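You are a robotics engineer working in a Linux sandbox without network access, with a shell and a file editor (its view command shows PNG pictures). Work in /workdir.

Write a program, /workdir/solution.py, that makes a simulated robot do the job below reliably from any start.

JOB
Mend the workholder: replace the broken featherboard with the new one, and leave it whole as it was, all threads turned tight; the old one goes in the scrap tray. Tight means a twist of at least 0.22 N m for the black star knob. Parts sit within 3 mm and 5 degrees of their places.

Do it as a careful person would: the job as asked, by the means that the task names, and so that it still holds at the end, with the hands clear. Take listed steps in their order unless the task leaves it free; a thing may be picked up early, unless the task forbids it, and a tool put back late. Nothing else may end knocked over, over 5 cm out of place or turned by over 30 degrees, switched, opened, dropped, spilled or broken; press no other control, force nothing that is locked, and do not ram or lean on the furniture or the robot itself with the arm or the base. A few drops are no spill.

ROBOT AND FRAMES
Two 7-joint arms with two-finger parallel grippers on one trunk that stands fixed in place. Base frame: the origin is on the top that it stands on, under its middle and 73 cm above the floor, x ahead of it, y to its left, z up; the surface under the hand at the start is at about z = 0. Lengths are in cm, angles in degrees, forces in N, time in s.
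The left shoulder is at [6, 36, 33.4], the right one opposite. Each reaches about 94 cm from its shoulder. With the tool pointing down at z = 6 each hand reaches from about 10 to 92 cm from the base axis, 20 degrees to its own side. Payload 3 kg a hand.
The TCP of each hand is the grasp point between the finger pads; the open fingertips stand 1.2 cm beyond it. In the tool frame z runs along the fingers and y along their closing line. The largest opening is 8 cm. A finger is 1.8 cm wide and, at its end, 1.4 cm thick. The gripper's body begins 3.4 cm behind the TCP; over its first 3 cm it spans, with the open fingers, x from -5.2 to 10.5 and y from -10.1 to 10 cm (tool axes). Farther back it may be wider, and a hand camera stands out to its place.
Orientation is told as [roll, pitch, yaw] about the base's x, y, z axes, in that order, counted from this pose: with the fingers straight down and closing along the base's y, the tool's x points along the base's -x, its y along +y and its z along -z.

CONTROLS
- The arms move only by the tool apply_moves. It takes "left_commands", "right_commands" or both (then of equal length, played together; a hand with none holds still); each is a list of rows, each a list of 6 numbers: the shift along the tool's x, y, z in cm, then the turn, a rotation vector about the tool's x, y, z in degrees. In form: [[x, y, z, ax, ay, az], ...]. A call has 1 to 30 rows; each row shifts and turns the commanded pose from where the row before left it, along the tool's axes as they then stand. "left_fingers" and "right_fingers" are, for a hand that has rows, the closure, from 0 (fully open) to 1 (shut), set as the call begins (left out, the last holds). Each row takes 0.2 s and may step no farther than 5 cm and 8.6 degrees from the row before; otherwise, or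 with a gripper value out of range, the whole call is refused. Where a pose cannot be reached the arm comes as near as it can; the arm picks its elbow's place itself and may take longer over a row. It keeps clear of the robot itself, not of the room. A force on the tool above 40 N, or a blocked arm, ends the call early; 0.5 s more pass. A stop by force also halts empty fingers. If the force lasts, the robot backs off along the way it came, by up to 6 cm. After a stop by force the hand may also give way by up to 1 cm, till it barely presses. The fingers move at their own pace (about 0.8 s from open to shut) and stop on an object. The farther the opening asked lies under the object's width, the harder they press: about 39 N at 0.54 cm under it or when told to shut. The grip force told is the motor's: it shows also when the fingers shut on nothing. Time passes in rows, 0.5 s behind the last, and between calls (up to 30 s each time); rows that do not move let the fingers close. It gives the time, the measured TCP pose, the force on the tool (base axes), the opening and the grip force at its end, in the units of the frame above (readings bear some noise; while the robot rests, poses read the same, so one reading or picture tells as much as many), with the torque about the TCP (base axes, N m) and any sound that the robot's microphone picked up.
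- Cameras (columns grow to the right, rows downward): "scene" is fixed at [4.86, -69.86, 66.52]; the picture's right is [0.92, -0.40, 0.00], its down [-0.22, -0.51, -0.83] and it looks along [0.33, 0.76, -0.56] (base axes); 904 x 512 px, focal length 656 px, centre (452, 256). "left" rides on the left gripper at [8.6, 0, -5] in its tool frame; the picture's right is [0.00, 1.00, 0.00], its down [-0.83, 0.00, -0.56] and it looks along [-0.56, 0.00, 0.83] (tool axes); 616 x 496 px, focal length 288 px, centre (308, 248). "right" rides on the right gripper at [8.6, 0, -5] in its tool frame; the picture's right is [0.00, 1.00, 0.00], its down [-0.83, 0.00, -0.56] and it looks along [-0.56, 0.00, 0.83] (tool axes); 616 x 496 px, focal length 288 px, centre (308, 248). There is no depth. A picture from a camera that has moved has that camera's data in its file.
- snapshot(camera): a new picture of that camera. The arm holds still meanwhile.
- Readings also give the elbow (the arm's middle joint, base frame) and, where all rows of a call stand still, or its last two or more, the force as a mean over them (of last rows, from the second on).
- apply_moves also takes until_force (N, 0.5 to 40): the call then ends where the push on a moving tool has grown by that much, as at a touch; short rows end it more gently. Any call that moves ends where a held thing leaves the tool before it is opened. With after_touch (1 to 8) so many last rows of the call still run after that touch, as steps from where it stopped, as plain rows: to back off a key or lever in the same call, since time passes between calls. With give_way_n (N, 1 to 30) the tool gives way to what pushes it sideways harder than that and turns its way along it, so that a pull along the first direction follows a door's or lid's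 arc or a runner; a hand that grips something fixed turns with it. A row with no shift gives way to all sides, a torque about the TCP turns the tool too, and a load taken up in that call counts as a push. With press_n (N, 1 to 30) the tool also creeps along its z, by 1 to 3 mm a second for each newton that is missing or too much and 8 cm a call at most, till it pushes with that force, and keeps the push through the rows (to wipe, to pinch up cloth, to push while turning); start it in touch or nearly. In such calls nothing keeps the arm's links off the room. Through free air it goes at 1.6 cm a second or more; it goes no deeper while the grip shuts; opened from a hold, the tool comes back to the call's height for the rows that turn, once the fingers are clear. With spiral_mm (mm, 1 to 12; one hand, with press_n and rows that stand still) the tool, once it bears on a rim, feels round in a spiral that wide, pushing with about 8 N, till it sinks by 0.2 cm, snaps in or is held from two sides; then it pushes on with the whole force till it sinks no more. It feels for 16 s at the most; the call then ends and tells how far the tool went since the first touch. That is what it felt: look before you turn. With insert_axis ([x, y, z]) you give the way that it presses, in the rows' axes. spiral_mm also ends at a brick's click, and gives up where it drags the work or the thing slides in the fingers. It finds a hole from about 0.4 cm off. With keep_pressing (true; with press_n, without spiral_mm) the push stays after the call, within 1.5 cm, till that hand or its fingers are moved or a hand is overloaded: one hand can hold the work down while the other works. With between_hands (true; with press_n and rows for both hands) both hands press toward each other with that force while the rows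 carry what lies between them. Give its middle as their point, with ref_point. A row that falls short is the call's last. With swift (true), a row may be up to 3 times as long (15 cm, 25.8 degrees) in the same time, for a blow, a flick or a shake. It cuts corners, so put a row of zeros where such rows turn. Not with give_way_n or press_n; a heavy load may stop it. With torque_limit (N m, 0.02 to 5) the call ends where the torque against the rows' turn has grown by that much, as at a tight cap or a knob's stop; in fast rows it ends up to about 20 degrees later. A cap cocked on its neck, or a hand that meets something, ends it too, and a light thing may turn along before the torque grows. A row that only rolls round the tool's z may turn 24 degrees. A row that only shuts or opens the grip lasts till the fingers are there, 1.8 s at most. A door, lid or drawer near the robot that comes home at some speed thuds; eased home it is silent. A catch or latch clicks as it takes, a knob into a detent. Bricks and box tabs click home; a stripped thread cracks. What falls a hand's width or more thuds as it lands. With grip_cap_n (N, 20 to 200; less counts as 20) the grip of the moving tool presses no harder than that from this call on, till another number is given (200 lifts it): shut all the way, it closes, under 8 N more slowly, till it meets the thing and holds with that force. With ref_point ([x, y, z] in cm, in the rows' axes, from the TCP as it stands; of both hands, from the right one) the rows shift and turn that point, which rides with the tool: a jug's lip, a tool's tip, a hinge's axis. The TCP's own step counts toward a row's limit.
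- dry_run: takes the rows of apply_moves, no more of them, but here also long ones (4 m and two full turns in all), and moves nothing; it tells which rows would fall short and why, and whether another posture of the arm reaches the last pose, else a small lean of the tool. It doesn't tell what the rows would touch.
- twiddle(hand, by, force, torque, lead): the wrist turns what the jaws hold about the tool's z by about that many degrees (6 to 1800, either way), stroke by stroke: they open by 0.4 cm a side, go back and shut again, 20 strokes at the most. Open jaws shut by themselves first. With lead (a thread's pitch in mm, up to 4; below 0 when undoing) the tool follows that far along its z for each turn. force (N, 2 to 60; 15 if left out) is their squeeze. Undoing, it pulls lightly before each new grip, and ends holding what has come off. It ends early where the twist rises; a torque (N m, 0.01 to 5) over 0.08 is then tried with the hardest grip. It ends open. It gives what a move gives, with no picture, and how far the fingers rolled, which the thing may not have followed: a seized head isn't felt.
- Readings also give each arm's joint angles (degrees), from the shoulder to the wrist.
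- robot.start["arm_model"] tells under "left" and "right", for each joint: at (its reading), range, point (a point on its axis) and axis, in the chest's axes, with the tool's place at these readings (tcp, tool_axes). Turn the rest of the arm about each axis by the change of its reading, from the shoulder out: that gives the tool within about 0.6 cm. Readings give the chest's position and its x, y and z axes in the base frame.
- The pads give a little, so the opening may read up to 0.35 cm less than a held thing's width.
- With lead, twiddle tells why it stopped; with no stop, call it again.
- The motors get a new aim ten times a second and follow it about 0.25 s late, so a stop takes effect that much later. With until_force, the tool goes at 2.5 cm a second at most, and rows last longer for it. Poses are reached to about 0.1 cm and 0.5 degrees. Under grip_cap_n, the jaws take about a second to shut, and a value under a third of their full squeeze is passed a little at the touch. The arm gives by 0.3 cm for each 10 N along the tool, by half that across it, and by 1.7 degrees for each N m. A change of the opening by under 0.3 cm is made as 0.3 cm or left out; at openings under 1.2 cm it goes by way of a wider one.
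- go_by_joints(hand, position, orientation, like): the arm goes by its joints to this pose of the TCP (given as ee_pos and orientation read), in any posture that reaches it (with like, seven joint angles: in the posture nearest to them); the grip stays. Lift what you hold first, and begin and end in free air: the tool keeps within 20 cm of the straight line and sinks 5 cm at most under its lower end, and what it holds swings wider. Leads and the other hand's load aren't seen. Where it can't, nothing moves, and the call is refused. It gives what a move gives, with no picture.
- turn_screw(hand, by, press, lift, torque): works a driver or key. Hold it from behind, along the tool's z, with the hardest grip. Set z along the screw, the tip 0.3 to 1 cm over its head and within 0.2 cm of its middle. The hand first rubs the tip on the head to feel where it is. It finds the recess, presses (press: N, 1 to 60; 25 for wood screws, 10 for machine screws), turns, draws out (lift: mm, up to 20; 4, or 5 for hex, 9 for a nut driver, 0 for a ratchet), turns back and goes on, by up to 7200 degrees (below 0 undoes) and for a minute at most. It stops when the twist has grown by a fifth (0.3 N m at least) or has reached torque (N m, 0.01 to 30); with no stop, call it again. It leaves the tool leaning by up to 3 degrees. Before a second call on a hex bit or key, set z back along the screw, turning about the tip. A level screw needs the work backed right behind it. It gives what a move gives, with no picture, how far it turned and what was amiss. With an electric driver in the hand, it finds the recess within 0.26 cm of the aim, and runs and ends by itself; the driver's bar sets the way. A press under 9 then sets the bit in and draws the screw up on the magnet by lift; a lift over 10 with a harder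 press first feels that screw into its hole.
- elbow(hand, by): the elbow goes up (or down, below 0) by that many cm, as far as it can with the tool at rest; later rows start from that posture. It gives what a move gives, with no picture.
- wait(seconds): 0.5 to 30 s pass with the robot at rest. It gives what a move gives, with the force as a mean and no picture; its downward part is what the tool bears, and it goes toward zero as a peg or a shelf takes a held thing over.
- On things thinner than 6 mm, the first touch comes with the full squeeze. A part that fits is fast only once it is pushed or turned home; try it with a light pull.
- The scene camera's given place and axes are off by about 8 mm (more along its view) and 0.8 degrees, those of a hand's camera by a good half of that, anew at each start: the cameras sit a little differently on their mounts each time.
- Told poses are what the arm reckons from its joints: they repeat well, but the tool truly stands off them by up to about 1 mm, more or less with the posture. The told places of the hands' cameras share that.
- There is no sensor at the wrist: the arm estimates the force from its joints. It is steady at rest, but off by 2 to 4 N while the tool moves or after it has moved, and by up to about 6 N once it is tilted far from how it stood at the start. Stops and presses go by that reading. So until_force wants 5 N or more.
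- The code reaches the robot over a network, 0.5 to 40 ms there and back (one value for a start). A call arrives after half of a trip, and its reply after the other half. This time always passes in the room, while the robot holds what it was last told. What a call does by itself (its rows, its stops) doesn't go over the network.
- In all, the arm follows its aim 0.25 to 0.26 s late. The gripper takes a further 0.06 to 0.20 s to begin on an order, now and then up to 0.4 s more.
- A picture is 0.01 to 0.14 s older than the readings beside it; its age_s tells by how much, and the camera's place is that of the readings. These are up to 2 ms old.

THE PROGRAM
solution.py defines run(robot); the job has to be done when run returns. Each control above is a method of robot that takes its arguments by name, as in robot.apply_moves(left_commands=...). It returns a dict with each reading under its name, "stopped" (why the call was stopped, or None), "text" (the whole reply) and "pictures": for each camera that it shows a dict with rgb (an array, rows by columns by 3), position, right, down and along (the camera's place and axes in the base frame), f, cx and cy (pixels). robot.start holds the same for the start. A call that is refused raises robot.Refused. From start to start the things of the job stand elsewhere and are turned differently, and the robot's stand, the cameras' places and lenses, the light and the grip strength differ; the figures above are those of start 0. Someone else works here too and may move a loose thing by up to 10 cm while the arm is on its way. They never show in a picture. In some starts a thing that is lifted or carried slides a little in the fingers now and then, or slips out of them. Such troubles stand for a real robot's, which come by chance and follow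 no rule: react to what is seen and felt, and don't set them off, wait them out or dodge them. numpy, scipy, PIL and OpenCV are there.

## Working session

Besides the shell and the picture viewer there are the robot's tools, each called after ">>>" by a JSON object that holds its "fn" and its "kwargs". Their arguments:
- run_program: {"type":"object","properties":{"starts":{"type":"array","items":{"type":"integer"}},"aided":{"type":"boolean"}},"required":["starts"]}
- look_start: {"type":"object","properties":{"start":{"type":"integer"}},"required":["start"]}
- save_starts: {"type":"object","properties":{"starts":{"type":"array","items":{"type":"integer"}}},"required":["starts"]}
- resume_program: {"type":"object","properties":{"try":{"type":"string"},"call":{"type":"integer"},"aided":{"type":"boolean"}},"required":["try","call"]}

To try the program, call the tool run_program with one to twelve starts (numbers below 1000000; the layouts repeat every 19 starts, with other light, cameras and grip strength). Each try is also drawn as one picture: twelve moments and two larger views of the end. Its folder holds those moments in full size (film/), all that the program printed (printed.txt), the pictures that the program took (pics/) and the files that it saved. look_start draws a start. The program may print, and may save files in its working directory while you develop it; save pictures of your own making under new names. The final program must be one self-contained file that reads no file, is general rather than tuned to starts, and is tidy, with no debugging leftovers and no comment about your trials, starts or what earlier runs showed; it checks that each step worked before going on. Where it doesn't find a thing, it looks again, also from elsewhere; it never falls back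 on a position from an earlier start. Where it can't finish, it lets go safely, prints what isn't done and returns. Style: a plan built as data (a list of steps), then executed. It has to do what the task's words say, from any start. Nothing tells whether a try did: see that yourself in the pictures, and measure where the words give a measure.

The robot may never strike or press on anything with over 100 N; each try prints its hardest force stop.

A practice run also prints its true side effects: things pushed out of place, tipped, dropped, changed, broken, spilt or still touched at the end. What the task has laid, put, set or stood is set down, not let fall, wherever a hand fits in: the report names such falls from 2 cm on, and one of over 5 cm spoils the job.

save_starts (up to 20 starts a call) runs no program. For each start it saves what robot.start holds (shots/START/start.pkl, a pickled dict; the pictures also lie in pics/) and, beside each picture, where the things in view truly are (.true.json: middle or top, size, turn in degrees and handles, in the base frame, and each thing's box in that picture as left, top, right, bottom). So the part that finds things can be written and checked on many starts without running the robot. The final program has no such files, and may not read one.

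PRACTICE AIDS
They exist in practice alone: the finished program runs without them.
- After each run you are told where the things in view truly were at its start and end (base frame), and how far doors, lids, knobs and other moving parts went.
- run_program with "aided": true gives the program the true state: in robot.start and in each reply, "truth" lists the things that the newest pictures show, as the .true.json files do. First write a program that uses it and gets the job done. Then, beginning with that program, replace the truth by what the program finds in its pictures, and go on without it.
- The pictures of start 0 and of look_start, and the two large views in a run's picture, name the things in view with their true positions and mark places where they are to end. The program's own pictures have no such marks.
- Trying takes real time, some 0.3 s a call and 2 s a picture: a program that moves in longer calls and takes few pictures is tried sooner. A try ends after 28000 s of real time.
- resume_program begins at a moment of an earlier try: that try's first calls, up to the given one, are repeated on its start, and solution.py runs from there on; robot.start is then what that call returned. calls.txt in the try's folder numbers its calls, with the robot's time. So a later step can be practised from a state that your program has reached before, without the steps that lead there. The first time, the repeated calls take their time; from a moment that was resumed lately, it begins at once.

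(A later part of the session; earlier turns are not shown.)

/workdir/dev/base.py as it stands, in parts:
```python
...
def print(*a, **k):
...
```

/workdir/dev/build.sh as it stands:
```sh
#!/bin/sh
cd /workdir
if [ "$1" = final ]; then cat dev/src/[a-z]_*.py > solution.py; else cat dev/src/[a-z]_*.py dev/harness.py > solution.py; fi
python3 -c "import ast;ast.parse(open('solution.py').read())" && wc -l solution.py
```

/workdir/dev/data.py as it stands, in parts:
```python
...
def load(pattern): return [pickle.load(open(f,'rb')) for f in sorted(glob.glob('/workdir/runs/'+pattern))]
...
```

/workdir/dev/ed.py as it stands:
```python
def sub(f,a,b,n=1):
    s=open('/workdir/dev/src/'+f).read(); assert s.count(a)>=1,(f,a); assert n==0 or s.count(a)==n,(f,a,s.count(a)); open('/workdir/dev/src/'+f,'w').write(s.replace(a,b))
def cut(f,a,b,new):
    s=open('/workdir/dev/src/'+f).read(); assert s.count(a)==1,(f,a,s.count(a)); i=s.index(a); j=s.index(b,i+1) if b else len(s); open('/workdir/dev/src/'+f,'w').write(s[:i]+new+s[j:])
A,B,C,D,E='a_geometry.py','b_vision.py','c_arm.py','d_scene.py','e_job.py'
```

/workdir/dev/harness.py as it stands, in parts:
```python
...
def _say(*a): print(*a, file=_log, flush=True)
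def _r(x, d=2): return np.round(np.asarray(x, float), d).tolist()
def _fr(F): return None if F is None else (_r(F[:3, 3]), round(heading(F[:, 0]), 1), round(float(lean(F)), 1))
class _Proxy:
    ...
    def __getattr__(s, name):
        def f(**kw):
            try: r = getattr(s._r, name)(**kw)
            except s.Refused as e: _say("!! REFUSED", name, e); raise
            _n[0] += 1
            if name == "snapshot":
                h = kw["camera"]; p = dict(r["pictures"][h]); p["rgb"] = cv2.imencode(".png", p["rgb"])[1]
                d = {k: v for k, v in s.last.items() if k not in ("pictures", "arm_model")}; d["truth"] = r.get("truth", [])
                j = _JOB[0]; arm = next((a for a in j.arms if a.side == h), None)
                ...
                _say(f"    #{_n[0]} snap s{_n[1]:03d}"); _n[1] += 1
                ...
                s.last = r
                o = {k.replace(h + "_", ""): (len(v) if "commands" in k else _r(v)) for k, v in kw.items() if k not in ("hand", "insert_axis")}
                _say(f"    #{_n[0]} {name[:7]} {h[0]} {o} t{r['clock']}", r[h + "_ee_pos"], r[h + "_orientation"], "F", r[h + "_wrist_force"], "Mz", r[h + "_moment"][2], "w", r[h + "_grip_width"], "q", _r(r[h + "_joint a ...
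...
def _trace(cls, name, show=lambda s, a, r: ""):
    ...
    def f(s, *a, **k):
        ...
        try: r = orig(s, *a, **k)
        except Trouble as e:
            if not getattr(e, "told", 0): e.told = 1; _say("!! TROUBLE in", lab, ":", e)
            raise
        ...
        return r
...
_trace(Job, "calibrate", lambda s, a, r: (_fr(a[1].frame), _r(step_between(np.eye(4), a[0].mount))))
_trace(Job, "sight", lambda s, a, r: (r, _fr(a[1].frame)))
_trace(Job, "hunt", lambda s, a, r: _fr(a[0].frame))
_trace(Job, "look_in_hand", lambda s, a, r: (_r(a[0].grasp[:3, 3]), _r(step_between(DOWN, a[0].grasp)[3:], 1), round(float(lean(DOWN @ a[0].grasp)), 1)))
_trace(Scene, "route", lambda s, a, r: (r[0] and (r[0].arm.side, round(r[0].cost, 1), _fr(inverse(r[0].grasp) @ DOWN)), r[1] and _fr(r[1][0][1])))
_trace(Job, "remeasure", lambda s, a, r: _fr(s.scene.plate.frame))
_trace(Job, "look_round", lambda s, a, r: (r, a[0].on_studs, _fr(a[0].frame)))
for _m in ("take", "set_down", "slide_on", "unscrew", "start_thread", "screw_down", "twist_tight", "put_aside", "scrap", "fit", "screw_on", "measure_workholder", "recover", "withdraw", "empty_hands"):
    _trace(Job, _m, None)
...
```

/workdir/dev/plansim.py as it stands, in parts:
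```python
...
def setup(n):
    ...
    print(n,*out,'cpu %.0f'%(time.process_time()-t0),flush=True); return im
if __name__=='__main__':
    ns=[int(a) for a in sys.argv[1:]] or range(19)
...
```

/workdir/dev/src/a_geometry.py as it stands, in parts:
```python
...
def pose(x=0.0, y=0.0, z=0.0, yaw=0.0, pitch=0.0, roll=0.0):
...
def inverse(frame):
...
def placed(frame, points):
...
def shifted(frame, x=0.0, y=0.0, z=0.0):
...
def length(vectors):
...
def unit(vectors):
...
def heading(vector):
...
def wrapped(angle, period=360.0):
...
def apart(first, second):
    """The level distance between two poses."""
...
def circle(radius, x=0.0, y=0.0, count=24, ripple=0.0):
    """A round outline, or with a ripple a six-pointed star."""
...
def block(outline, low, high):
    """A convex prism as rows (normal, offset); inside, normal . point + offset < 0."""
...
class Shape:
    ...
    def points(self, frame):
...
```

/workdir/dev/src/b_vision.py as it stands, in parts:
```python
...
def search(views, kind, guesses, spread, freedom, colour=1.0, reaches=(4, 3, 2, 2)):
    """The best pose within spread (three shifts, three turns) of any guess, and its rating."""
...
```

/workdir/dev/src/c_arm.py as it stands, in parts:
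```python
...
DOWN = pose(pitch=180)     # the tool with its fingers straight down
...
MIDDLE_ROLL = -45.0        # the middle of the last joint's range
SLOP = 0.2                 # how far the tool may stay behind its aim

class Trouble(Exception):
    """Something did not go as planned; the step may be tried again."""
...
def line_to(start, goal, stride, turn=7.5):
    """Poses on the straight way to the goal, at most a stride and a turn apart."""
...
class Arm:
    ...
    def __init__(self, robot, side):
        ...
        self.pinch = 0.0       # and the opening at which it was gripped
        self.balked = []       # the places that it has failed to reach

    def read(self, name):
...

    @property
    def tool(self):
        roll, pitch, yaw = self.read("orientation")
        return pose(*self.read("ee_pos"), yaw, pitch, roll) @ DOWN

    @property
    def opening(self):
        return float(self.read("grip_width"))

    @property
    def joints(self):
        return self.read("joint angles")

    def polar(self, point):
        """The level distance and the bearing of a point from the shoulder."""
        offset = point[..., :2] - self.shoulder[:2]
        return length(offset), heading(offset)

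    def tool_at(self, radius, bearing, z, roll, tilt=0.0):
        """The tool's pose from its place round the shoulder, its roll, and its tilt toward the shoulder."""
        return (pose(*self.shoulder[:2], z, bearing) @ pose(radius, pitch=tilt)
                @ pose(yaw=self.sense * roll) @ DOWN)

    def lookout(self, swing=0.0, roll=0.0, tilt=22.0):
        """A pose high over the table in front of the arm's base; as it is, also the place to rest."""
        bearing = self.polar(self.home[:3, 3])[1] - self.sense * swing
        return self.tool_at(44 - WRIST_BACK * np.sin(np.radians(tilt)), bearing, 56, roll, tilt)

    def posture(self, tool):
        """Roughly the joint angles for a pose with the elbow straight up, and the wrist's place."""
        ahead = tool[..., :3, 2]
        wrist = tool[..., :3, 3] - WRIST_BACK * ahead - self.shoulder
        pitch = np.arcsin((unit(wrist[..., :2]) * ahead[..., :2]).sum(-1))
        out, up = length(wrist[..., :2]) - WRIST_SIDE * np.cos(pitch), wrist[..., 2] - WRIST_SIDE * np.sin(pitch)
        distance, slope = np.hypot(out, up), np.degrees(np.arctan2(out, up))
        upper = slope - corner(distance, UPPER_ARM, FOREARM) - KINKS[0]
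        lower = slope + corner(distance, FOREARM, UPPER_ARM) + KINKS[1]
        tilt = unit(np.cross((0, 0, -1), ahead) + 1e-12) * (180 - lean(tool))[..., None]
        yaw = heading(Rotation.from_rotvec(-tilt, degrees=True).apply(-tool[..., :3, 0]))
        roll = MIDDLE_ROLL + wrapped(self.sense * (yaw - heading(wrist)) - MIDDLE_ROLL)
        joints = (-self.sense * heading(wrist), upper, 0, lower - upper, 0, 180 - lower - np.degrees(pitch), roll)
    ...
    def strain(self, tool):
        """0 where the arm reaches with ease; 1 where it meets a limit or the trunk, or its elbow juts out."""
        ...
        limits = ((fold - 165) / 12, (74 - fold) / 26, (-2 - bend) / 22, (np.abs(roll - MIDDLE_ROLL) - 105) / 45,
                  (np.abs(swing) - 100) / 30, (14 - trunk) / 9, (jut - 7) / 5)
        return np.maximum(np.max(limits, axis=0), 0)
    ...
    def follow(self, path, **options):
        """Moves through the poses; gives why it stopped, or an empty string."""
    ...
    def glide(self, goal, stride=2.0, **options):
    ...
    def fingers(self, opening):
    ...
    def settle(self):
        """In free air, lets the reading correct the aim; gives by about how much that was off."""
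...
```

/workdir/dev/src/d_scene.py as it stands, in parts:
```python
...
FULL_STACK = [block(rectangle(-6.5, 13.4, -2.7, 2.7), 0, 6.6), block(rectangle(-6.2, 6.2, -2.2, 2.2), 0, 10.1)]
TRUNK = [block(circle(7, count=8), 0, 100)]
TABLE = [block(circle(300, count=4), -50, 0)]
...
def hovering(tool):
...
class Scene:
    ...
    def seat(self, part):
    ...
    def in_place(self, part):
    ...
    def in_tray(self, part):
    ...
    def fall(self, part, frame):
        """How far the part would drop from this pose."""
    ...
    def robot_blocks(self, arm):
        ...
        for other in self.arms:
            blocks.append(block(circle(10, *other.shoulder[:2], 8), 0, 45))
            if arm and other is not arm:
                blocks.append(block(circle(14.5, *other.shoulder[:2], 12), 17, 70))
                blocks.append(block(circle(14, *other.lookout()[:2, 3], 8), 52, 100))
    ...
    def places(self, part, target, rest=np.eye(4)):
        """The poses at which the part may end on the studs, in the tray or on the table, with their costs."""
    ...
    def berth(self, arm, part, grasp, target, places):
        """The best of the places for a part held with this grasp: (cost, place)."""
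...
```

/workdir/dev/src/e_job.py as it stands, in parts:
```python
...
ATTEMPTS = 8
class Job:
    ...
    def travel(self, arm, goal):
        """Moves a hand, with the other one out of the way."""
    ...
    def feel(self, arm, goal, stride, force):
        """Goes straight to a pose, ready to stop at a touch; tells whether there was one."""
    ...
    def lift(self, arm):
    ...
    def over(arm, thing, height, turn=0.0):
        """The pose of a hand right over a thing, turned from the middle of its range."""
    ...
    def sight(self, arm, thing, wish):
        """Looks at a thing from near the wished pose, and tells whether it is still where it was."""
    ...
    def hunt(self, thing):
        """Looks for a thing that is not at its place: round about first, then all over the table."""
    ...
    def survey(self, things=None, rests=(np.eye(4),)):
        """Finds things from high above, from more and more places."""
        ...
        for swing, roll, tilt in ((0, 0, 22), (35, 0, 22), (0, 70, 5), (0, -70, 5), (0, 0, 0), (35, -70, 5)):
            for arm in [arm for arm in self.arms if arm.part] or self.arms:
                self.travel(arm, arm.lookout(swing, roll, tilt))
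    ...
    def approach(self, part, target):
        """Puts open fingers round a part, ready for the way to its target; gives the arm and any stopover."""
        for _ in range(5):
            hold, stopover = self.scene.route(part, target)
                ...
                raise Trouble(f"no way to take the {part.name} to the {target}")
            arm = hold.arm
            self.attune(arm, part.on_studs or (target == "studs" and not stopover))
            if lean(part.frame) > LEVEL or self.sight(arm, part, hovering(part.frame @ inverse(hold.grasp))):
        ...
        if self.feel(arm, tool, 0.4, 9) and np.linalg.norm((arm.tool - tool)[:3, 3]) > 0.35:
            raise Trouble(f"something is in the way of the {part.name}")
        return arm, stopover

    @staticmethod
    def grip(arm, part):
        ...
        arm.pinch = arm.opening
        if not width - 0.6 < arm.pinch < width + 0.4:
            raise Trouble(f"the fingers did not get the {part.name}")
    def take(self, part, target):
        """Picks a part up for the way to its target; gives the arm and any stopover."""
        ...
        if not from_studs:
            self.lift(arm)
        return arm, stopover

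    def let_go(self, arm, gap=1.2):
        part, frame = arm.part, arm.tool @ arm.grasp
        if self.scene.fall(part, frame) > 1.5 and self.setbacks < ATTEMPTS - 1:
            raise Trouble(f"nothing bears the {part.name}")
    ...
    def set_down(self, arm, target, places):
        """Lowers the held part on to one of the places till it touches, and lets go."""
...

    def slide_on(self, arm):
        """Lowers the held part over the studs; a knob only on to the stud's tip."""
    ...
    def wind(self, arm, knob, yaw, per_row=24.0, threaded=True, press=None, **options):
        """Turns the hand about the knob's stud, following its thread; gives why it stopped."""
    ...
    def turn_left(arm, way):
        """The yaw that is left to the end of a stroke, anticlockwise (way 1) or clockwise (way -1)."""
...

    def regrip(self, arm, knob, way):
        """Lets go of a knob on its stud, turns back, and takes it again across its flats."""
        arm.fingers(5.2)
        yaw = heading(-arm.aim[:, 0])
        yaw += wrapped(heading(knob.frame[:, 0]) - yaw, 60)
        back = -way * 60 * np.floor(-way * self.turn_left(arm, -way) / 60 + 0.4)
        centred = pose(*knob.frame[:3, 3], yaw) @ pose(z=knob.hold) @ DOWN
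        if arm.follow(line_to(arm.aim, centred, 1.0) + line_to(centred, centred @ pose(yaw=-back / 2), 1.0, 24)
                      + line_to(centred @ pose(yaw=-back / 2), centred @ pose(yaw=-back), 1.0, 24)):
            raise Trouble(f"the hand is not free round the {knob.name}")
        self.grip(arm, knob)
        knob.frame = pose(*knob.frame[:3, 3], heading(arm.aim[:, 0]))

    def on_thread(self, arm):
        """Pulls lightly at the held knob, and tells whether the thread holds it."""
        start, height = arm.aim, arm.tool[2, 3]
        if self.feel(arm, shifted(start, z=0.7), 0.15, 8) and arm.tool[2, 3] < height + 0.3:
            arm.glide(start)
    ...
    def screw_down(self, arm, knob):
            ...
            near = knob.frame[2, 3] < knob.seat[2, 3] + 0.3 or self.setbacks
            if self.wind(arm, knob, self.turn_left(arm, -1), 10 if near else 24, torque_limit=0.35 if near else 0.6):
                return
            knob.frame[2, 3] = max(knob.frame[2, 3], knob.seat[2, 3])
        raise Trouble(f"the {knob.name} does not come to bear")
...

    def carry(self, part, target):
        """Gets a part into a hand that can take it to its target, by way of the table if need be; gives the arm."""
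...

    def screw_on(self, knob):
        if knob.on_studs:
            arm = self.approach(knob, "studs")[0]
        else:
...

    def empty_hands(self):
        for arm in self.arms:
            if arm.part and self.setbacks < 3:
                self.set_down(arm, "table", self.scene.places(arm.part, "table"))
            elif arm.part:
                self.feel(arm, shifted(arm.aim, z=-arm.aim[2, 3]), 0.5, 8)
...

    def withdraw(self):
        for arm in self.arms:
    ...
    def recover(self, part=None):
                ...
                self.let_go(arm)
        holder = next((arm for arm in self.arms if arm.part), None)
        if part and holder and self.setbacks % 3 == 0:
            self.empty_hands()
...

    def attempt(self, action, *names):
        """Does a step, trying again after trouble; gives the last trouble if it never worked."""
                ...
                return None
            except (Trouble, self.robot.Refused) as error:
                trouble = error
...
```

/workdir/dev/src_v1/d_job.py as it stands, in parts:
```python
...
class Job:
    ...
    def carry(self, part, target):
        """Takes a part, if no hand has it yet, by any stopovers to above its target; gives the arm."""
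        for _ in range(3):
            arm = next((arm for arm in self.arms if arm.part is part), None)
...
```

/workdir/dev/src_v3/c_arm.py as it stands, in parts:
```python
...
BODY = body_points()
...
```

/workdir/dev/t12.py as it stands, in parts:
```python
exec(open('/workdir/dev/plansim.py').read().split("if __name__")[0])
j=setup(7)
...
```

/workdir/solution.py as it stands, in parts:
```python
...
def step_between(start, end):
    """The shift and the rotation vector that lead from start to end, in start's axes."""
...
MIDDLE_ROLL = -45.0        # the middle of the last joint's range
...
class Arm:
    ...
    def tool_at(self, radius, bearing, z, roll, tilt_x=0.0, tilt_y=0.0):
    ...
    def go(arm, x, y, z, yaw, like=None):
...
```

```bash
cd /workdir; cat > /tmp/e3.py <<'EOF'
exec(open('/workdir/dev/ed.py').read())
sub(C,"SLOP = 0.2 ","SLOP = 0.3 ")
sub(C,"        self.balked = []       # the places that it has failed to reach\n","        self.stopover = None   # places on the table for it, if it has to be taken anew on its way\n        self.balked = []       # the places that the hand has failed to reach\n")
sub(E,'''ready for the way to its target; gives the arm and any stopover."""''','''ready for the way to its target; gives the arm."""''')
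sub(E,'''            arm = hold.arm
            self.attune''','''            arm, arm.stopover = hold.arm, stopover
            self.attune''')
sub(E,'''{part.name}")
        return arm, stopover
''','''{part.name}")
        return arm
''')
sub(E,'''its target; gives the arm and any stopover."""
        arm, stopover = self.approach''','''its target; gives the arm."""
        arm = self.approach''')
sub(E,'''            self.lift(arm)
        return arm, stopover
''','''            self.lift(arm)
        return arm
''')
sub(E,'self.approach(knob, "studs")[0]','self.approach(knob, "studs")')
sub(E,"if not width - 0.6 < arm.pinch < width + 0.4:","if abs(arm.pinch - width) > 0.6:")
sub(E,"self.scene.fall(part, frame) > 1.5 and self.setbacks < ATTEMPTS - 1:","self.scene.fall(part, frame) > 3.5:")
sub(E,'''    def slide_on(self''','''    def unload(self, arm):
        """Feels the held part down on to a free place, however it sits in the fingers, and lets go."""
        part, frame = arm.part, arm.tool @ arm.grasp
        rest = shifted(frame, *-frame[:2, 3], -part.kind.shape.points(frame)[:, 2].min())
        place = self.scene.berth(arm, part, arm.grasp, "table", self.scene.places(part, "table", rest))[1]
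        if place is not None and self.setbacks < ATTEMPTS - 2:
            self.travel(arm, hovering(place @ inverse(arm.grasp)))
        for force in (7, 12):
            if self.scene.fall(part, arm.tool @ arm.grasp) > 0.4:
                self.feel(arm, shifted(arm.aim, z=-arm.aim[2, 3]), 0.3, force)
        self.let_go(arm)

    def slide_on(self''')
cut(E,"    def regrip(self","    def on_thread",'''    def regrip(self, arm, knob, way):
        """Lets go of a knob on its stud, turns back, and takes it again across its flats."""
        arm.fingers(5.2)
        arm.settle()
        yaw = heading(-arm.aim[:, 0])
        yaw += wrapped(heading(knob.frame[:, 0]) - yaw, 60)
        back = -way * 60 * np.floor(-way * self.turn_left(arm, -way) / 60 + 0.4)
        centred, halfway, ready = (pose(*knob.frame[:3, 3], yaw + share * back) @ pose(z=knob.hold) @ DOWN
                                   for share in (0, 0.5, 1))
        path = line_to(arm.aim, centred, 1) + line_to(centred, halfway, 1, 24) + line_to(halfway, ready, 1, 24)
        if arm.follow(path) or (arm.settle() > SLOP and arm.glide(ready)):
            raise Trouble(f"the hand is not free round the {knob.name}")
        self.grip(arm, knob)
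        across_points = arm.pinch > 4.05
        knob.frame = pose(*knob.frame[:3, 3], heading(arm.aim[:, 0]) + 30 * across_points)

''')
sub(E,'''            if self.wind(arm, knob, self.turn_left(arm, -1), 10 if near else 24, torque_limit=0.35 if near else 0.6):
                return
''','''            per_row, torque = (10, 0.35) if near else (24, 0.6)
            if "torque" in self.wind(arm, knob, self.turn_left(arm, -1), per_row, torque_limit=torque):
                return
''')
cut(E,"    def carry(self","    def screw_on",'''    @property
    def holder(self):
        """The arm that holds a part, if any."""
        return next((arm for arm in self.arms if arm.part), None)

    def carry(self, part, target):
        """Gets a part into a hand that can take it to its target, by way of the table if need be; gives the arm."""
        for _ in range(6):
            arm = self.holder or self.take(part, target)
            if not arm.stopover:
                return arm
            self.set_down(arm, "table", arm.stopover)
        raise Trouble(f"the {part.name} does not get to the {target}")

    def to_lay_again(self, part):
        """Whether a part that fell into its place is still to be taken up and set down properly."""
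        return part.dropped and self.setbacks < 3

    def put_aside(self, part):
        self.set_down(self.carry(part, "table"), "table", self.scene.places(part, "table"))

    def scrap(self, part):
        scene, tray = self.scene, self.scene.tray
        if self.holder or not scene.in_tray(part) or self.to_lay_again(part):
            arm = self.carry(part, "tray")
            self.sight(arm, tray, pose(*tray.frame[:2, 3], 18, heading(tray.frame[:, 0])) @ DOWN)
            self.set_down(arm, "tray", scene.places(part, "tray"))
        arm = min(self.arms, key=lambda arm: 20 * (not arm.calibrated) + apart(arm.aim, part.frame))
        self.sight(arm, tray, self.over(arm, tray, 18))
        self.sight(arm, part, arm.aim)
        if not scene.in_tray(part):
            raise Trouble(f"the {part.name} is not in the tray")

    def fit(self, part):
        if not self.scene.in_place(part) or self.to_lay_again(part):
            arm = self.carry(part, "studs")
            self.slide_on(arm)
            self.let_go(arm)
            part.frame, part.on_studs = self.scene.seat(part), True
            self.sight(arm, part, arm.aim)
        if not self.scene.in_place(part):
            raise Trouble(f"the {part.name} is not in its place")

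''')
cut(E,"    def empty_hands(self","    def withdraw",'''    def empty_hands(self):
        if self.holder:
            self.unload(self.holder)

''')
cut(E,"        holder = next((arm for arm in self.arms if arm.part), None)\n        if part and","    def attempt",'''        if part and self.setbacks % 2 == 0:
            self.empty_hands()
        if part and not self.holder:
            self.hunt(part)

''')
sub(E,"for arm in [arm for arm in self.arms if arm.part] or self.arms:","for arm in [self.holder] if self.holder else self.arms:")
sub(E,"except (Trouble, self.robot.Refused) as error:","except (Trouble, ValueError, self.robot.Refused) as error:")
EOF
python3 /tmp/e3.py; sed -i 's/"empty_hands"):/"empty_hands", "unload"):/' dev/harness.py
python3 - <<'EOF'
s=open('/workdir/dev/harness.py').read()
s=s.replace('''        except Trouble as e:
            if not getattr(e, "told", 0): e.told = 1; _say("!! TROUBLE in", lab, ":", e)''','''        except (Trouble, ValueError) as e:
            if not getattr(e, "told", 0): e.told = 1; _say("!! TROUBLE in", lab, ":", e if isinstance(e, Trouble) else _tb.format_exc())''')
s=s.replace('''def _fr(F): return None if F is None else (_r(F[:3, 3]), round(heading(F[:, 0]), 1)''','''def _fr(F): return None if F is None else (_r(F[:3, 3]), round(float(heading(F[:, 0])), 1)''').replace('round(r[0].cost, 1)','round(float(r[0].cost), 1)').replace('lambda s, a, r: (r, _fr(a[1].frame))','lambda s, a, r: (bool(r), _fr(a[1].frame))')
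s=s.replace('else _r(v)) for k, v in kw.items() if k not in ("hand", "insert_axis")}','else _r(v, 0 if k == "like" else 2)) for k, v in kw.items() if k not in ("hand", "insert_axis", "orientation")}')
open('/workdir/dev/harness.py','w').write(s)
EOF
export OMP_NUM_THREADS=1 OPENBLAS_NUM_THREADS=1; (python3 dev/plansim.py 0 1 2 3 4 5 6 7 8 9 > /tmp/p1 2>&1 &  python3 dev/plansim.py 10 11 12 13 14 15 16 17 18 > /tmp/p2 2>&1; wait); cat /tmp/p1 /tmp/p2
```

```text
0 rk:L0+2 fk:L0+2 rw:L0+1 fw:L0+2 of:L0+2 s:L0+2 bf:L0+2 nf:L2+0> nf:L4+0 s:L0+0 of:L0+0 fw:L0+0 rw:L0+0 fk:L0+0 rk:L0+0 cpu 11
1 rk:L0+3 fk:L0+4 rw:L0+3 fw:L0+4 of:L0+1 s:L0+3 bf:R3+2 nf:L1+0 s:L0+0 of:L0+0 fw:L1+0 rw:L0+0 fk:L0+0 rk:L0+0 cpu 52
2 rk:R0+3 fk:R0+3 rw:R0+3 fw:R0+3 of:R1+4 s:R0+3 bf:L4+4 nf:L2+1 s:R1+0 of:R2+0 fw:R0+0 rw:R0+0 fk:R0+0 rk:R0+0 cpu 30
3 rk:L0+1 fk:L0+1 rw:L0+2 fw:L0+2 of:L0+1 s:L0+2 bf:L0+2 nf:R3+0 s:L1+0 of:L0+0 fw:L0+0 rw:R0+0 fk:L0+0 rk:L0+0 cpu 17
4 rk:L0+3 fk:L0+5 rw:L0+3 fw:R2+3 of:L0+3 s:R0+3 bf:R0+2 new feat:FAIL
5 rk:L0+2 fk:L0+2 rw:L0+2 fw:L0+2 of:L0+2 s:L0+2 bf:L0+3 nf:L0+0 s:L0+0 of:L0+0 fw:L0+0 rw:L0+0 fk:L0+0 rk:L0+0 cpu 11
6 rk:L0+2 fk:L0+2 rw:L0+2 fw:L0+3 of:L0+1 s:L0+2 bf:L0+2 nf:L0+0 s:L0+0 of:L0+0 fw:L1+0 rw:L0+0 fk:L0+0 rk:L0+0 cpu 34
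7 rk:L2+2 fk:L3+2 rw:L2+3 fw:L3+3 of:L2+2 s:L2+2 bf:L3+2 nf:L3+2 s:L0+2 of:L0+2 fw:L0+3 rw:L0+2 fk:L0+3 rk:L0+2 cpu 17
8 rk:L0+2 fk:L0+2 rw:L0+2 fw:L0+3 of:L0+1 s:L0+2 bf:L0+4 nf:L0+0 s:L0+0 of:L0+0 fw:L0+0 rw:L0+0 fk:L0+0 rk:L0+0 cpu 18
9 rk:L0+4 fk:L0+4 rw:L0+3 fw:R2+2 of:R0+2 s:L0+2 bf:L0+2 nf:L3+0 s:L0+0 of:R0+0 fw:R0+0 rw:L0+0 fk:L2+0 rk:L0+0 cpu 86
10 rk:L0+1 fk:L0+1 rw:L0+2 fw:L0+3 of:L0+1 s:L0+2 bf:L0+2 nf:R3+0 s:L1+0 of:L0+0 fw:R0+0 rw:R0+0 fk:L0+0 rk:L0+0 cpu 21
11 rk:L0+1 fk:L0+2 rw:L0+1 fw:L0+2 of:L0+1 s:L0+2 bf:L0+2 nf:R2+0> nf:L1+0 s:L0+0 of:L0+0 fw:L0+0 rw:L0+0 fk:L0+0 rk:L0+0 cpu 13
12 rk:L0+1 fk:L0+2 rw:L0+2 fw:L0+2 of:L0+2 s:L0+2 bf:L0+2 nf:L1+0> nf:L0+0 s:L0+0 of:L0+0 fw:L0+0 rw:L0+0 fk:L0+0 rk:L0+0 cpu 22
13 rk:L0+2 fk:L0+2 rw:L0+2 fw:L0+2 of:L0+2 s:L0+2 bf:L0+2 nf:L17+3> nf:L0+0 s:L0+0 of:L0+0 fw:L0+0 rw:L0+0 fk:L0+0 rk:L0+0 cpu 12
14 rk:L0+1 fk:L0+2 rw:L0+2 fw:L0+2 of:L0+2 s:L0+2 bf:L0+4 nf:L0+0 s:L0+0 of:L0+0 fw:L0+0 rw:L0+0 fk:L0+0 rk:L0+0 cpu 16
15 rk:L0+2 fk:L0+2 rw:L0+2 fw:L0+3 of:L0+2 s:L0+2 bf:L0+5 nf:L1+0 s:L0+0 of:L0+0 fw:L0+0 rw:L0+0 fk:L0+0 rk:L0+0 cpu 14
16 rk:L0+2 fk:L0+2 rw:L0+2 fw:L0+3 of:L0+2 s:L0+2 bf:L0+4 nf:R11+0> nf:R1+0 s:L1+0 of:L0+0 fw:L0+0 rw:L0+0 fk:L0+0 rk:L0+0 cpu 26
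17 rk:L0+1 fk:L0+2 rw:L0+2 fw:L0+2 of:L0+1 s:L0+2 bf:L0+3 nf:L4+1> nf:L1+0 s:L0+0 of:L0+0 fw:L0+0 rw:L0+0 fk:L0+0 rk:L0+0 cpu 14
18 rk:L0+2 fk:L0+2 rw:L0+2 fw:L0+3 of:L0+2 s:L0+2 bf:L0+3 nf:L0+0 s:L0+0 of:L0+0 fw:L0+0 rw:L0+0 fk:L0+0 rk:L0+0 cpu 19
```

```bash
cd /workdir; cat dev/src/[a-z]_*.py > solution.py; cat >> solution.py <<'EOF'

import pickle,time
def run(robot):
    job=Job(robot); out=[]
    for a in job.arms: job.rest(a)
    rng=np.random.default_rng(1)
    for a in job.arms:
        job.travel(a,a.tool_at(48,-a.sense*30,22,-45))
        n=0; t0=time.time()
        while n<260:
            x,y,z,yaw=rng.uniform(2,36),-a.sense*rng.uniform(-20,40),rng.choice([2,13.5,24]),rng.uniform(-180,180)
            if np.hypot(x,y)<9 or min(np.hypot(x-6,y-36),np.hypot(x-6,y+36))<14: continue
            T=pose(x,y,z,yaw)@DOWN
            if abs(a.posture(T)[0][6]-MIDDLE_ROLL)>130 or a.posture(T)[0][3]>180: continue
            mid=pose(x+8,y,max(z,16),yaw)@DOWN
            rows=[step_between(a.aim,mid).tolist(),step_between(mid,T).tolist()]
            try: r=robot.dry_run(**{a.side+"_commands":rows})["text"]
            except robot.Refused as e: r="REF "+str(e)
            out.append((a.side,T,r)); n+=1
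        print(time.time()-t0)
    pickle.dump(out,open("probe.pkl","wb"))
EOF
```

```text
(no output)
```

>>> {"fn": "run_program", "kwargs": {"starts": [4]}}

```text
start 4: the program crashed; ended at 19 s after 265 calls; force stops 1, the hardest at 40 N; side effects: feathers leaflet is still touched; picture: runs/014_start4/film.png
truly, at the start (base frame, cm): new featherboard middle [11.6, 14.8, 0.7], turned 51.0 degrees; walnut spacer middle [25.5, 3.5, 4.2], turned -135.0 degrees; orange featherboard middle [23.0, 1.1, 5.9], turned -135.0 degrees; thick brass washer middle [28.3, 6.4, 7.0], turned -135.0 degrees; thick brass washer middle [22.6, 0.7, 7.0], turned -135.0 degrees; black star knob middle [28.3, 6.4, 8.7], turned -135.0 degrees; black star knob middle [22.6, 0.7, 8.7], turned -135.0 degrees; broken featherboard middle [23.0, 1.1, 2.5], turned -135.0 degrees; feather scrap top [42.4, 27.6, 0.4], turned -165.0 degrees; featherboard leaflet middle [44.9, -12.9, 13.3], turned -135.0 degrees; scrap tray middle [42.4, 27.6, 1.5], turned -165.0 degrees
truly, at the end (base frame, cm): new featherboard middle [11.6, 14.8, 0.7], turned 51.0 degrees; walnut spacer middle [25.5, 3.5, 4.2], turned -135.0 degrees; orange featherboard middle [23.0, 1.1, 5.9], turned -135.0 degrees; thick brass washer middle [28.3, 6.4, 7.0], turned -135.0 degrees; thick brass washer middle [22.6, 0.7, 7.0], turned -135.0 degrees; black star knob middle [28.3, 6.4, 8.7], turned -135.0 degrees; black star knob middle [22.6, 0.7, 8.7], turned -135.0 degrees; broken featherboard middle [23.0, 1.1, 2.5], turned -135.0 degrees; feather scrap top [42.4, 27.6, 0.4], turned -165.0 degrees; featherboard leaflet middle [45.2, -12.9, 13.3], turned -135.0 degrees
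123.89731335639954
Traceback (most recent call last):
  File "solution.py", line 1822, in run
    job.travel(a,a.tool_at(48,-a.sense*30,22,-45))
    ~~~~~~~~~~^^^^^^^^^^^^^^^^^^^^^^^^^^^^^^^^^^^^
  File "solution.py", line 1252, in travel
    self.move(arm, goal)
    ~~~~~~~~~^^^^^^^^^^^
  File "solution.py", line 1238, in move
    raise Trouble(f"the {arm.side} hand did not arrive")
<run_path>.Trouble: the right hand did not arrive
```

```bash
cd /workdir; python3 - <<'EOF'
s=open('solution.py').read()
s=s.replace("    for a in job.arms: job.rest(a)\n","    job.survey()\n").replace("a.tool_at(48,-a.sense*30,22,-45)","a.tool_at(44,-a.sense*(30 if a.sense>0 else 62),24,-45)")
open('solution.py','w').write(s)
EOF
```

```text
(no output)
```

>>> {"fn": "run_program", "kwargs": {"starts": [4], "aided": true}}

```text
start 4: the program ran to its end; ended at 42 s after 527 calls; force stops 0; side effects: none; picture: runs/015_start4/film.png
truly, at the start (base frame, cm): new featherboard middle [11.6, 14.8, 0.7], turned 51.0 degrees; walnut spacer middle [25.5, 3.5, 4.2], turned -135.0 degrees; orange featherboard middle [23.0, 1.1, 5.9], turned -135.0 degrees; thick brass washer middle [28.3, 6.4, 7.0], turned -135.0 degrees; thick brass washer middle [22.6, 0.7, 7.0], turned -135.0 degrees; black star knob middle [28.3, 6.4, 8.7], turned -135.0 degrees; black star knob middle [22.6, 0.7, 8.7], turned -135.0 degrees; broken featherboard middle [23.0, 1.1, 2.5], turned -135.0 degrees; feather scrap top [42.4, 27.6, 0.4], turned -165.0 degrees; featherboard leaflet middle [44.9, -12.9, 13.3], turned -135.0 degrees; scrap tray middle [42.4, 27.6, 1.5], turned -165.0 degrees
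truly, at the end (base frame, cm): new featherboard middle [11.6, 14.8, 0.7], turned 51.0 degrees; walnut spacer middle [25.5, 3.5, 4.2], turned -135.0 degrees; orange featherboard middle [23.0, 1.1, 5.9], turned -135.0 degrees; thick brass washer middle [28.3, 6.4, 7.0], turned -135.0 degrees; thick brass washer middle [22.6, 0.7, 7.0], turned -135.0 degrees; black star knob middle [28.3, 6.4, 8.7], turned -135.0 degrees; black star knob middle [22.6, 0.7, 8.7], turned -135.0 degrees; broken featherboard middle [23.0, 1.1, 2.5], turned -135.0 degrees; feather scrap top [42.4, 27.6, 0.4], turned -165.0 degrees; featherboard leaflet middle [44.9, -12.9, 13.3], turned -135.0 degrees; scrap tray middle [42.4, 27.6, 1.5], turned -165.0 degrees
74.71945834159851
69.72973203659058
```

```bash
cd /workdir; cat > dev/t13.py <<'EOF'
exec(open('/workdir/dev/plansim.py').read().split("if __name__")[0])
import collections
P=pickle.load(open('/workdir/runs/015_start4/probe.pkl','rb'))
c=collections.Counter(re.sub(r'-?[\d.]+','N',r)[:330] for _,_,r in P)
for k,v in c.most_common(9): print(v,repr(k))
EOF
python3 dev/t13.py
```

```text
459 'every row is in reach'
10 'left hand would fall short: row N (row N: the arm would meet the other arm; short by N cm and N degrees; no clear posture reaches the last pose from here; it does with the tool turned by [N, N, N] degrees about the base axes)'
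10 'right hand would fall short: row N (row N: the arm would meet the other arm; short by N cm and N degrees; no clear posture reaches the last pose from here; it does with the tool turned by [N, N, N] degrees about the base axes)'
7 "left hand would fall short: row N (row N: the arm would meet the robot's body; short by N cm and N degrees; no clear posture reaches the last pose from here; it does with the tool turned by [N, N, N] degrees about the base axes)"
7 "right hand would fall short: row N (row N: the arm would meet the robot's body; short by N cm and N degrees; no clear posture reaches the last pose from here; it does with the tool turned by [N, N, N] degrees about the base axes)"
6 'right hand would fall short: row N (row N: the arm would meet the other arm; short by N cm and N degrees; no clear posture reaches the last pose from here)'
4 "left hand would fall short: row N (row N: the arm would meet the robot's body; short by N cm and N degrees; no clear posture reaches the last pose from here)"
3 "right hand would fall short: row N (row N: the arm would meet the robot's body; short by N cm and N degrees; another posture of the arm reaches the last pose)"
2 'right hand would fall short: row N, N (row N: the arm would meet the other arm; short by N cm and N degrees; no clear posture reaches the last pose from here; it does with the tool turned by [N, N, N] degrees about the base axes)'
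```

```bash
cd /workdir; cat > dev/t13.py <<'EOF'
exec(open('/workdir/dev/plansim.py').read().split("if __name__")[0])
P=pickle.load(open('/workdir/runs/015_start4/probe.pkl','rb'))
j=setup(4); A={a.side:a for a in j.arms}
rows=[]
for side,T,r in P:
    a=A[side]; o=j.arms[1-j.arms.index(a)]
    b=placed(T,BODY)
    q,w=a.posture(T)
    outward=unit(w[:2]); along=np.clip(-outward@a.shoulder[:2],0,length(w[:2])); trunk=length(a.shoulder[:2]+along*outward)
    why='ok' if 'every' in r else 'oth' if 'other arm' in r else 'body' if 'body' in r else '?'
    rows.append((why,length(b[:,:2]-o.shoulder[:2]).min(),length(b[:,:2]).min(),trunk,q[3],T[2,3],length(T[:2,3]-o.shoulder[:2]),length(T[:2,3]),a.strain(T)))
W=np.array([r[0] for r in rows]); X=np.array([r[1:] for r in rows])
def hist(col,edges,bad,mask):
    print(' '.join(f"{lo}:{((W==bad)&m).sum()}/{m.sum()}" for lo,hi in zip(edges,edges[1:]) for m in [mask&(X[:,col]>=lo)&(X[:,col]<hi)&((W=='ok')|(W==bad))]))
for z in (2,13.5,24):
    print('z',z,'other by body gap',end=' '); hist(0,[0,6,8,10,12,14,16,18,22],'oth',X[:,4]==z)
print('other by tcp dist',end=' '); hist(5,list(range(14,32,2)),'oth',X[:,4]>0)
for z in (2,13.5,24):
    print('z',z,'pole by body gap',end=' '); hist(1,[0,2,4,6,8,10,12,14],'body',(X[:,4]==z)&(X[:,2]>9))
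print('pole by line',end=' '); hist(2,[0,3,5,7,9,11,13,16],'body',X[:,1]>4)
print(X[W=='body'][:,[1,2,3,4,6]].round(0).astype(int).tolist()); print((W=='?').sum())
EOF
python3 dev/t13.py
```

```text
z 2 other by body gap 0:1/1 6:2/4 8:0/3 10:0/9 12:0/13 14:0/12 16:0/13 18:0/15
z 13.5 other by body gap 0:7/7 6:6/13 8:3/8 10:0/8 12:0/12 14:0/10 16:0/10 18:0/19
z 24 other by body gap 0:4/6 6:4/6 8:2/7 10:2/11 12:1/16 14:0/7 16:0/18 18:0/19
other by tcp dist 14:13/14 16:11/21 18:4/22 20:4/29 22:0/32 24:0/35 26:0/42 28:0/27
z 2 pole by body gap 0:5/6 2:1/6 4:1/7 6:0/8 8:0/9 10:0/8 12:0/10
z 13.5 pole by body gap 0:1/5 2:0/5 4:0/9 6:1/8 8:0/6 10:0/11 12:0/12
z 24 pole by body gap 0:0/7 2:0/6 4:0/11 6:0/6 8:0/6 10:0/9 12:0/6
pole by line 0:0/0 3:0/4 5:0/6 7:2/7 9:2/16 11:2/25 13:7/77
[[0, 5, 147, 14, 10], [23, 13, 103, 2, 33], [16, 12, 118, 2, 27], [10, 8, 131, 2, 19], [29, 14, 84, 2, 40], [1, 9, 164, 14, 9], [1, 8, 145, 2, 12], [1, 12, 159, 2, 12], [1, 10, 164, 2, 10], [0, 10, 154, 2, 11], [1, 10, 170, 2, 10], [8, 9, 139, 14, 17], [0, 9, 160, 2, 9], [20, 14, 115, 2, 29], [15, 10, 116, 2, 26], [35, 14, 61, 2, 45], [3, 12, 175, 2, 12], [26, 15, 103, 2, 34], [3, 3, 136, 24, 14], [21, 12, 107, 2, 31], [14, 9, 119, 2, 24], [33, 14, 68, 2, 44], [1, 7, 148, 2, 10], [5, 16, 174, 2, 16]]
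5
```

```bash
cd /workdir; python3 -c "
import cv2
im=cv2.imread('shots/4/pics/000_scene.png') if __import__('os').path.exists('shots/4/pics/000_scene.png') else None
f=cv2.imread('runs/015_start4/film.png'); print(f.shape)
h=f.shape[0]; cv2.imwrite('m.png',cv2.resize(f[int(h*.58):],None,fx=.7,fy=.7,interpolation=cv2.INTER_AREA))
"; cat >> dev/t13.py <<'EOF'
for side,T,r in P:
    if 'body' in r and length(T[:2,3])>18: print(side[0],T[:3,3],round(heading(-T[:,0])),re.search(r'row \d \(.*?degrees;.{12}',r).group(0)[:7],re.search('short by.{8}',r).group(0),'another' in r)
EOF
python3 dev/t13.py | tail -12
```

```text
(1000, 1280, 3)
5
l [ 19.2 -27.1   2. ] -74 row 2 ( short by 10.2 cm False
l [ 16.6 -21.1   2. ] -41 row 2 ( short by 7.4 cm  False
l [  9.4 -16.    2. ] -20 row 2 ( short by 1.5 cm  False
l [ 22.  -33.3   2. ] 1 row 2 ( short by 8.4 cm  False
r [19.2 22.   2. ] -122 row 2 ( short by 3.8 cm  False
r [13.1 22.5  2. ] 172 row 2 ( short by 6.8 cm  False
r [22.7 39.   2. ] 37 row 2 ( short by 5.5 cm  False
r [21.7 26.7  2. ] -115 row 2 ( short by 5.0 cm  False
r [17.5 25.9  2. ] 30 row 2 ( short by 9.7 cm  False
r [10.3 21.7  2. ] -154 row 2 ( short by 11.2 cm False
r [23.6 37.2  2. ] 67 row 2 ( short by 3.0 cm  False
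```

View /workdir/m.png

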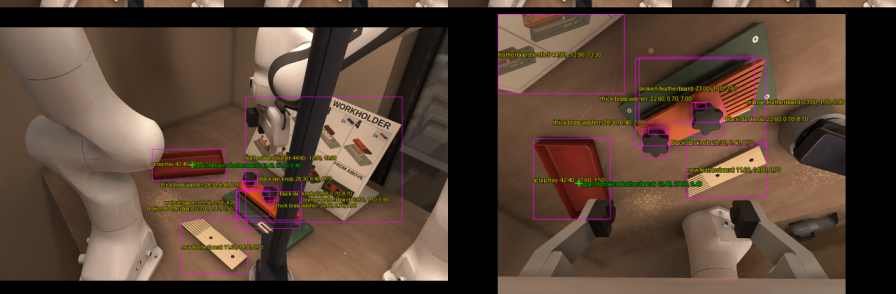

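```bash
cd /workdir; cat > /tmp/x.py <<'EOF'
exec(open('/workdir/dev/t13.py').read().split("def hist")[0])
bad=W!='ok'
def hist(col,edges,mask): print(' '.join(f"{lo}:{(bad&m).sum()}/{m.sum()}" for lo,hi in zip(edges,edges[1:]) for m in [mask&(X[:,col]>=lo)&(X[:,col]<hi)]))
for z in (2,13.5,24): print('z',z,'base',end=' '); hist(0,[0,6,8,9,10,11,12,13,14,16,18],(X[:,4]==z)&(X[:,1]>6))
for z in (2,13.5,24): print('z',z,'pole',end=' '); hist(1,[0,1,2,3,4,6,8,10,12],(X[:,4]==z)&(X[:,0]>14))
print('line',end=' '); hist(2,[0,3,5,7,9,11,13,16],(X[:,1]>5)&(X[:,0]>14))
print('q4',end=' '); hist(3,[160,168,172,174,176,178,181],(X[:,1]>5)&(X[:,0]>14))
print(X[bad&(X[:,1]>5)&(X[:,0]>14)].round(0))
EOF
python3 /tmp/x.py
```

```text
z 2 base 0:6/6 6:4/6 8:3/4 9:1/3 10:0/6 11:0/2 12:0/5 13:0/8 14:0/11 16:0/10
z 13.5 base 0:7/7 6:6/13 8:0/3 9:3/5 10:0/4 11:0/3 12:0/6 13:2/8 14:0/9 16:1/9
z 24 base 0:4/6 6:4/6 8:2/3 9:0/4 10:0/3 11:1/7 12:1/9 13:0/6 14:0/5 16:0/14
z 2 pole 0:6/6 1:2/4 2:1/6 3:0/2 4:1/7 6:0/5 8:0/8 10:0/4
z 13.5 pole 0:2/5 1:0/2 2:0/3 3:0/3 4:0/9 6:0/7 8:0/3 10:0/10
z 24 pole 0:1/3 1:0/9 2:1/6 3:0/3 4:0/11 6:0/6 8:0/5 10:0/7
line 0:0/0 3:0/0 5:0/0 7:0/0 9:0/3 11:0/9 13:1/32
q4 160:0/57 168:0/17 172:0/8 174:1/7 176:0/1 178:0/5
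[[ 20.  41.  18.  27.   2.  29.  53.   2.]
 [ 17.  42.  18.  42.  14.  27.  52.   1.]
 [ 35.   5.  16. 174.   2.  46.  16.   1.]]
```

```bash
cd /workdir; cat > /tmp/e4.py <<'EOF'
exec(open('/workdir/dev/ed.py').read())
sub(D,"TRUNK = [block(circle(7, count=8), 0, 100)]","TRUNK = [block(circle(5, count=8), 0, 100)]")
sub(D,"circle(14.5, *other.shoulder[:2], 12), 17, 70)","circle(12.5, *other.shoulder[:2], 12), 22, 70)")
sub(D,"circle(10, *other.shoulder[:2], 8), 0, 45)","circle(10.3, *other.shoulder[:2], 12), 0, 45)")
sub(C,"(14 - trunk) / 9","(12 - trunk) / 8")
EOF
python3 /tmp/e4.py; export OMP_NUM_THREADS=1 OPENBLAS_NUM_THREADS=1; python3 dev/plansim.py 4 13 16 & python3 -m cProfile -s tottime dev/plansim.py 9 | head -16 | cut -c1-130; wait
```

```text
4 rk:L0+2 fk:L0+3 rw:L0+4 fw:L0+4 of:L0+3 s:R2+2 bf:R0+2 nf:R2+0 s:R0+0 of:L0+0 fw:L2+0 rw:L1+0 fk:L0+0 rk:L0+0 cpu 49
13 rk:L0+2 fk:L0+2 rw:L0+2 fw:L0+2 of:L0+2 s:L0+2 bf:L0+2 nf:R7+0> nf:L0+0 s:L0+0 of:L0+0 fw:L0+0 rw:L0+0 fk:L0+0 rk:L0+0 cpu 19
9 rk:R2+1 fk:R0+1 rw:R0+2 fw:L0+2 of:R1+1 s:L0+2 bf:L0+2 nf:L0+0 s:L0+0 of:R0+0 fw:L0+0 rw:R2+0 fk:R0+0 rk:R0+0 cpu 89
         20350275 function calls (20221563 primitive calls) in 92.011 seconds

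   Ordered by: internal time

   ncalls  tottime  percall  cumtime  percall filename:lineno(function)
  2862460   15.137    0.000   15.137    0.000 {method 'reduce' of 'numpy.ufunc' objects}
  1319958   13.983    0.000   30.467    0.000 <string>:148(<genexpr>)
    28262    6.053    0.000   23.638    0.001 <string>:751(posture)
    57466    4.563    0.000    6.423    0.000 <string>:19(pose)
    28262    4.011    0.000   32.878    0.001 <string>:766(strain)
   327480    2.665    0.000    2.665    0.000 {built-in method numpy.array}
   195089    2.612    0.000    4.401    0.000 _linalg.py:2623(norm)
       18    1.906    0.106    2.201    0.122 <string>:151(first_hit)
    25696    1.843    0.000    1.891    0.000 <string>:58(placed_at_each)
    56576    1.686    0.000    2.095    0.000 _stride_tricks_impl.py:340(_broadcast_to)
16 rk:L0+2 fk:L0+2 rw:L0+2 fw:L0+2 of:L0+2 s:L0+2 bf:L0+4 nf:L5+0> nf:L0+0 s:L0+0 of:L0+0 fw:L0+0 rw:L0+0 fk:L0+0 rk:L0+0 cpu 23
```

```bash
cd /workdir; dev/build.sh
```

```text
1887 solution.py
```

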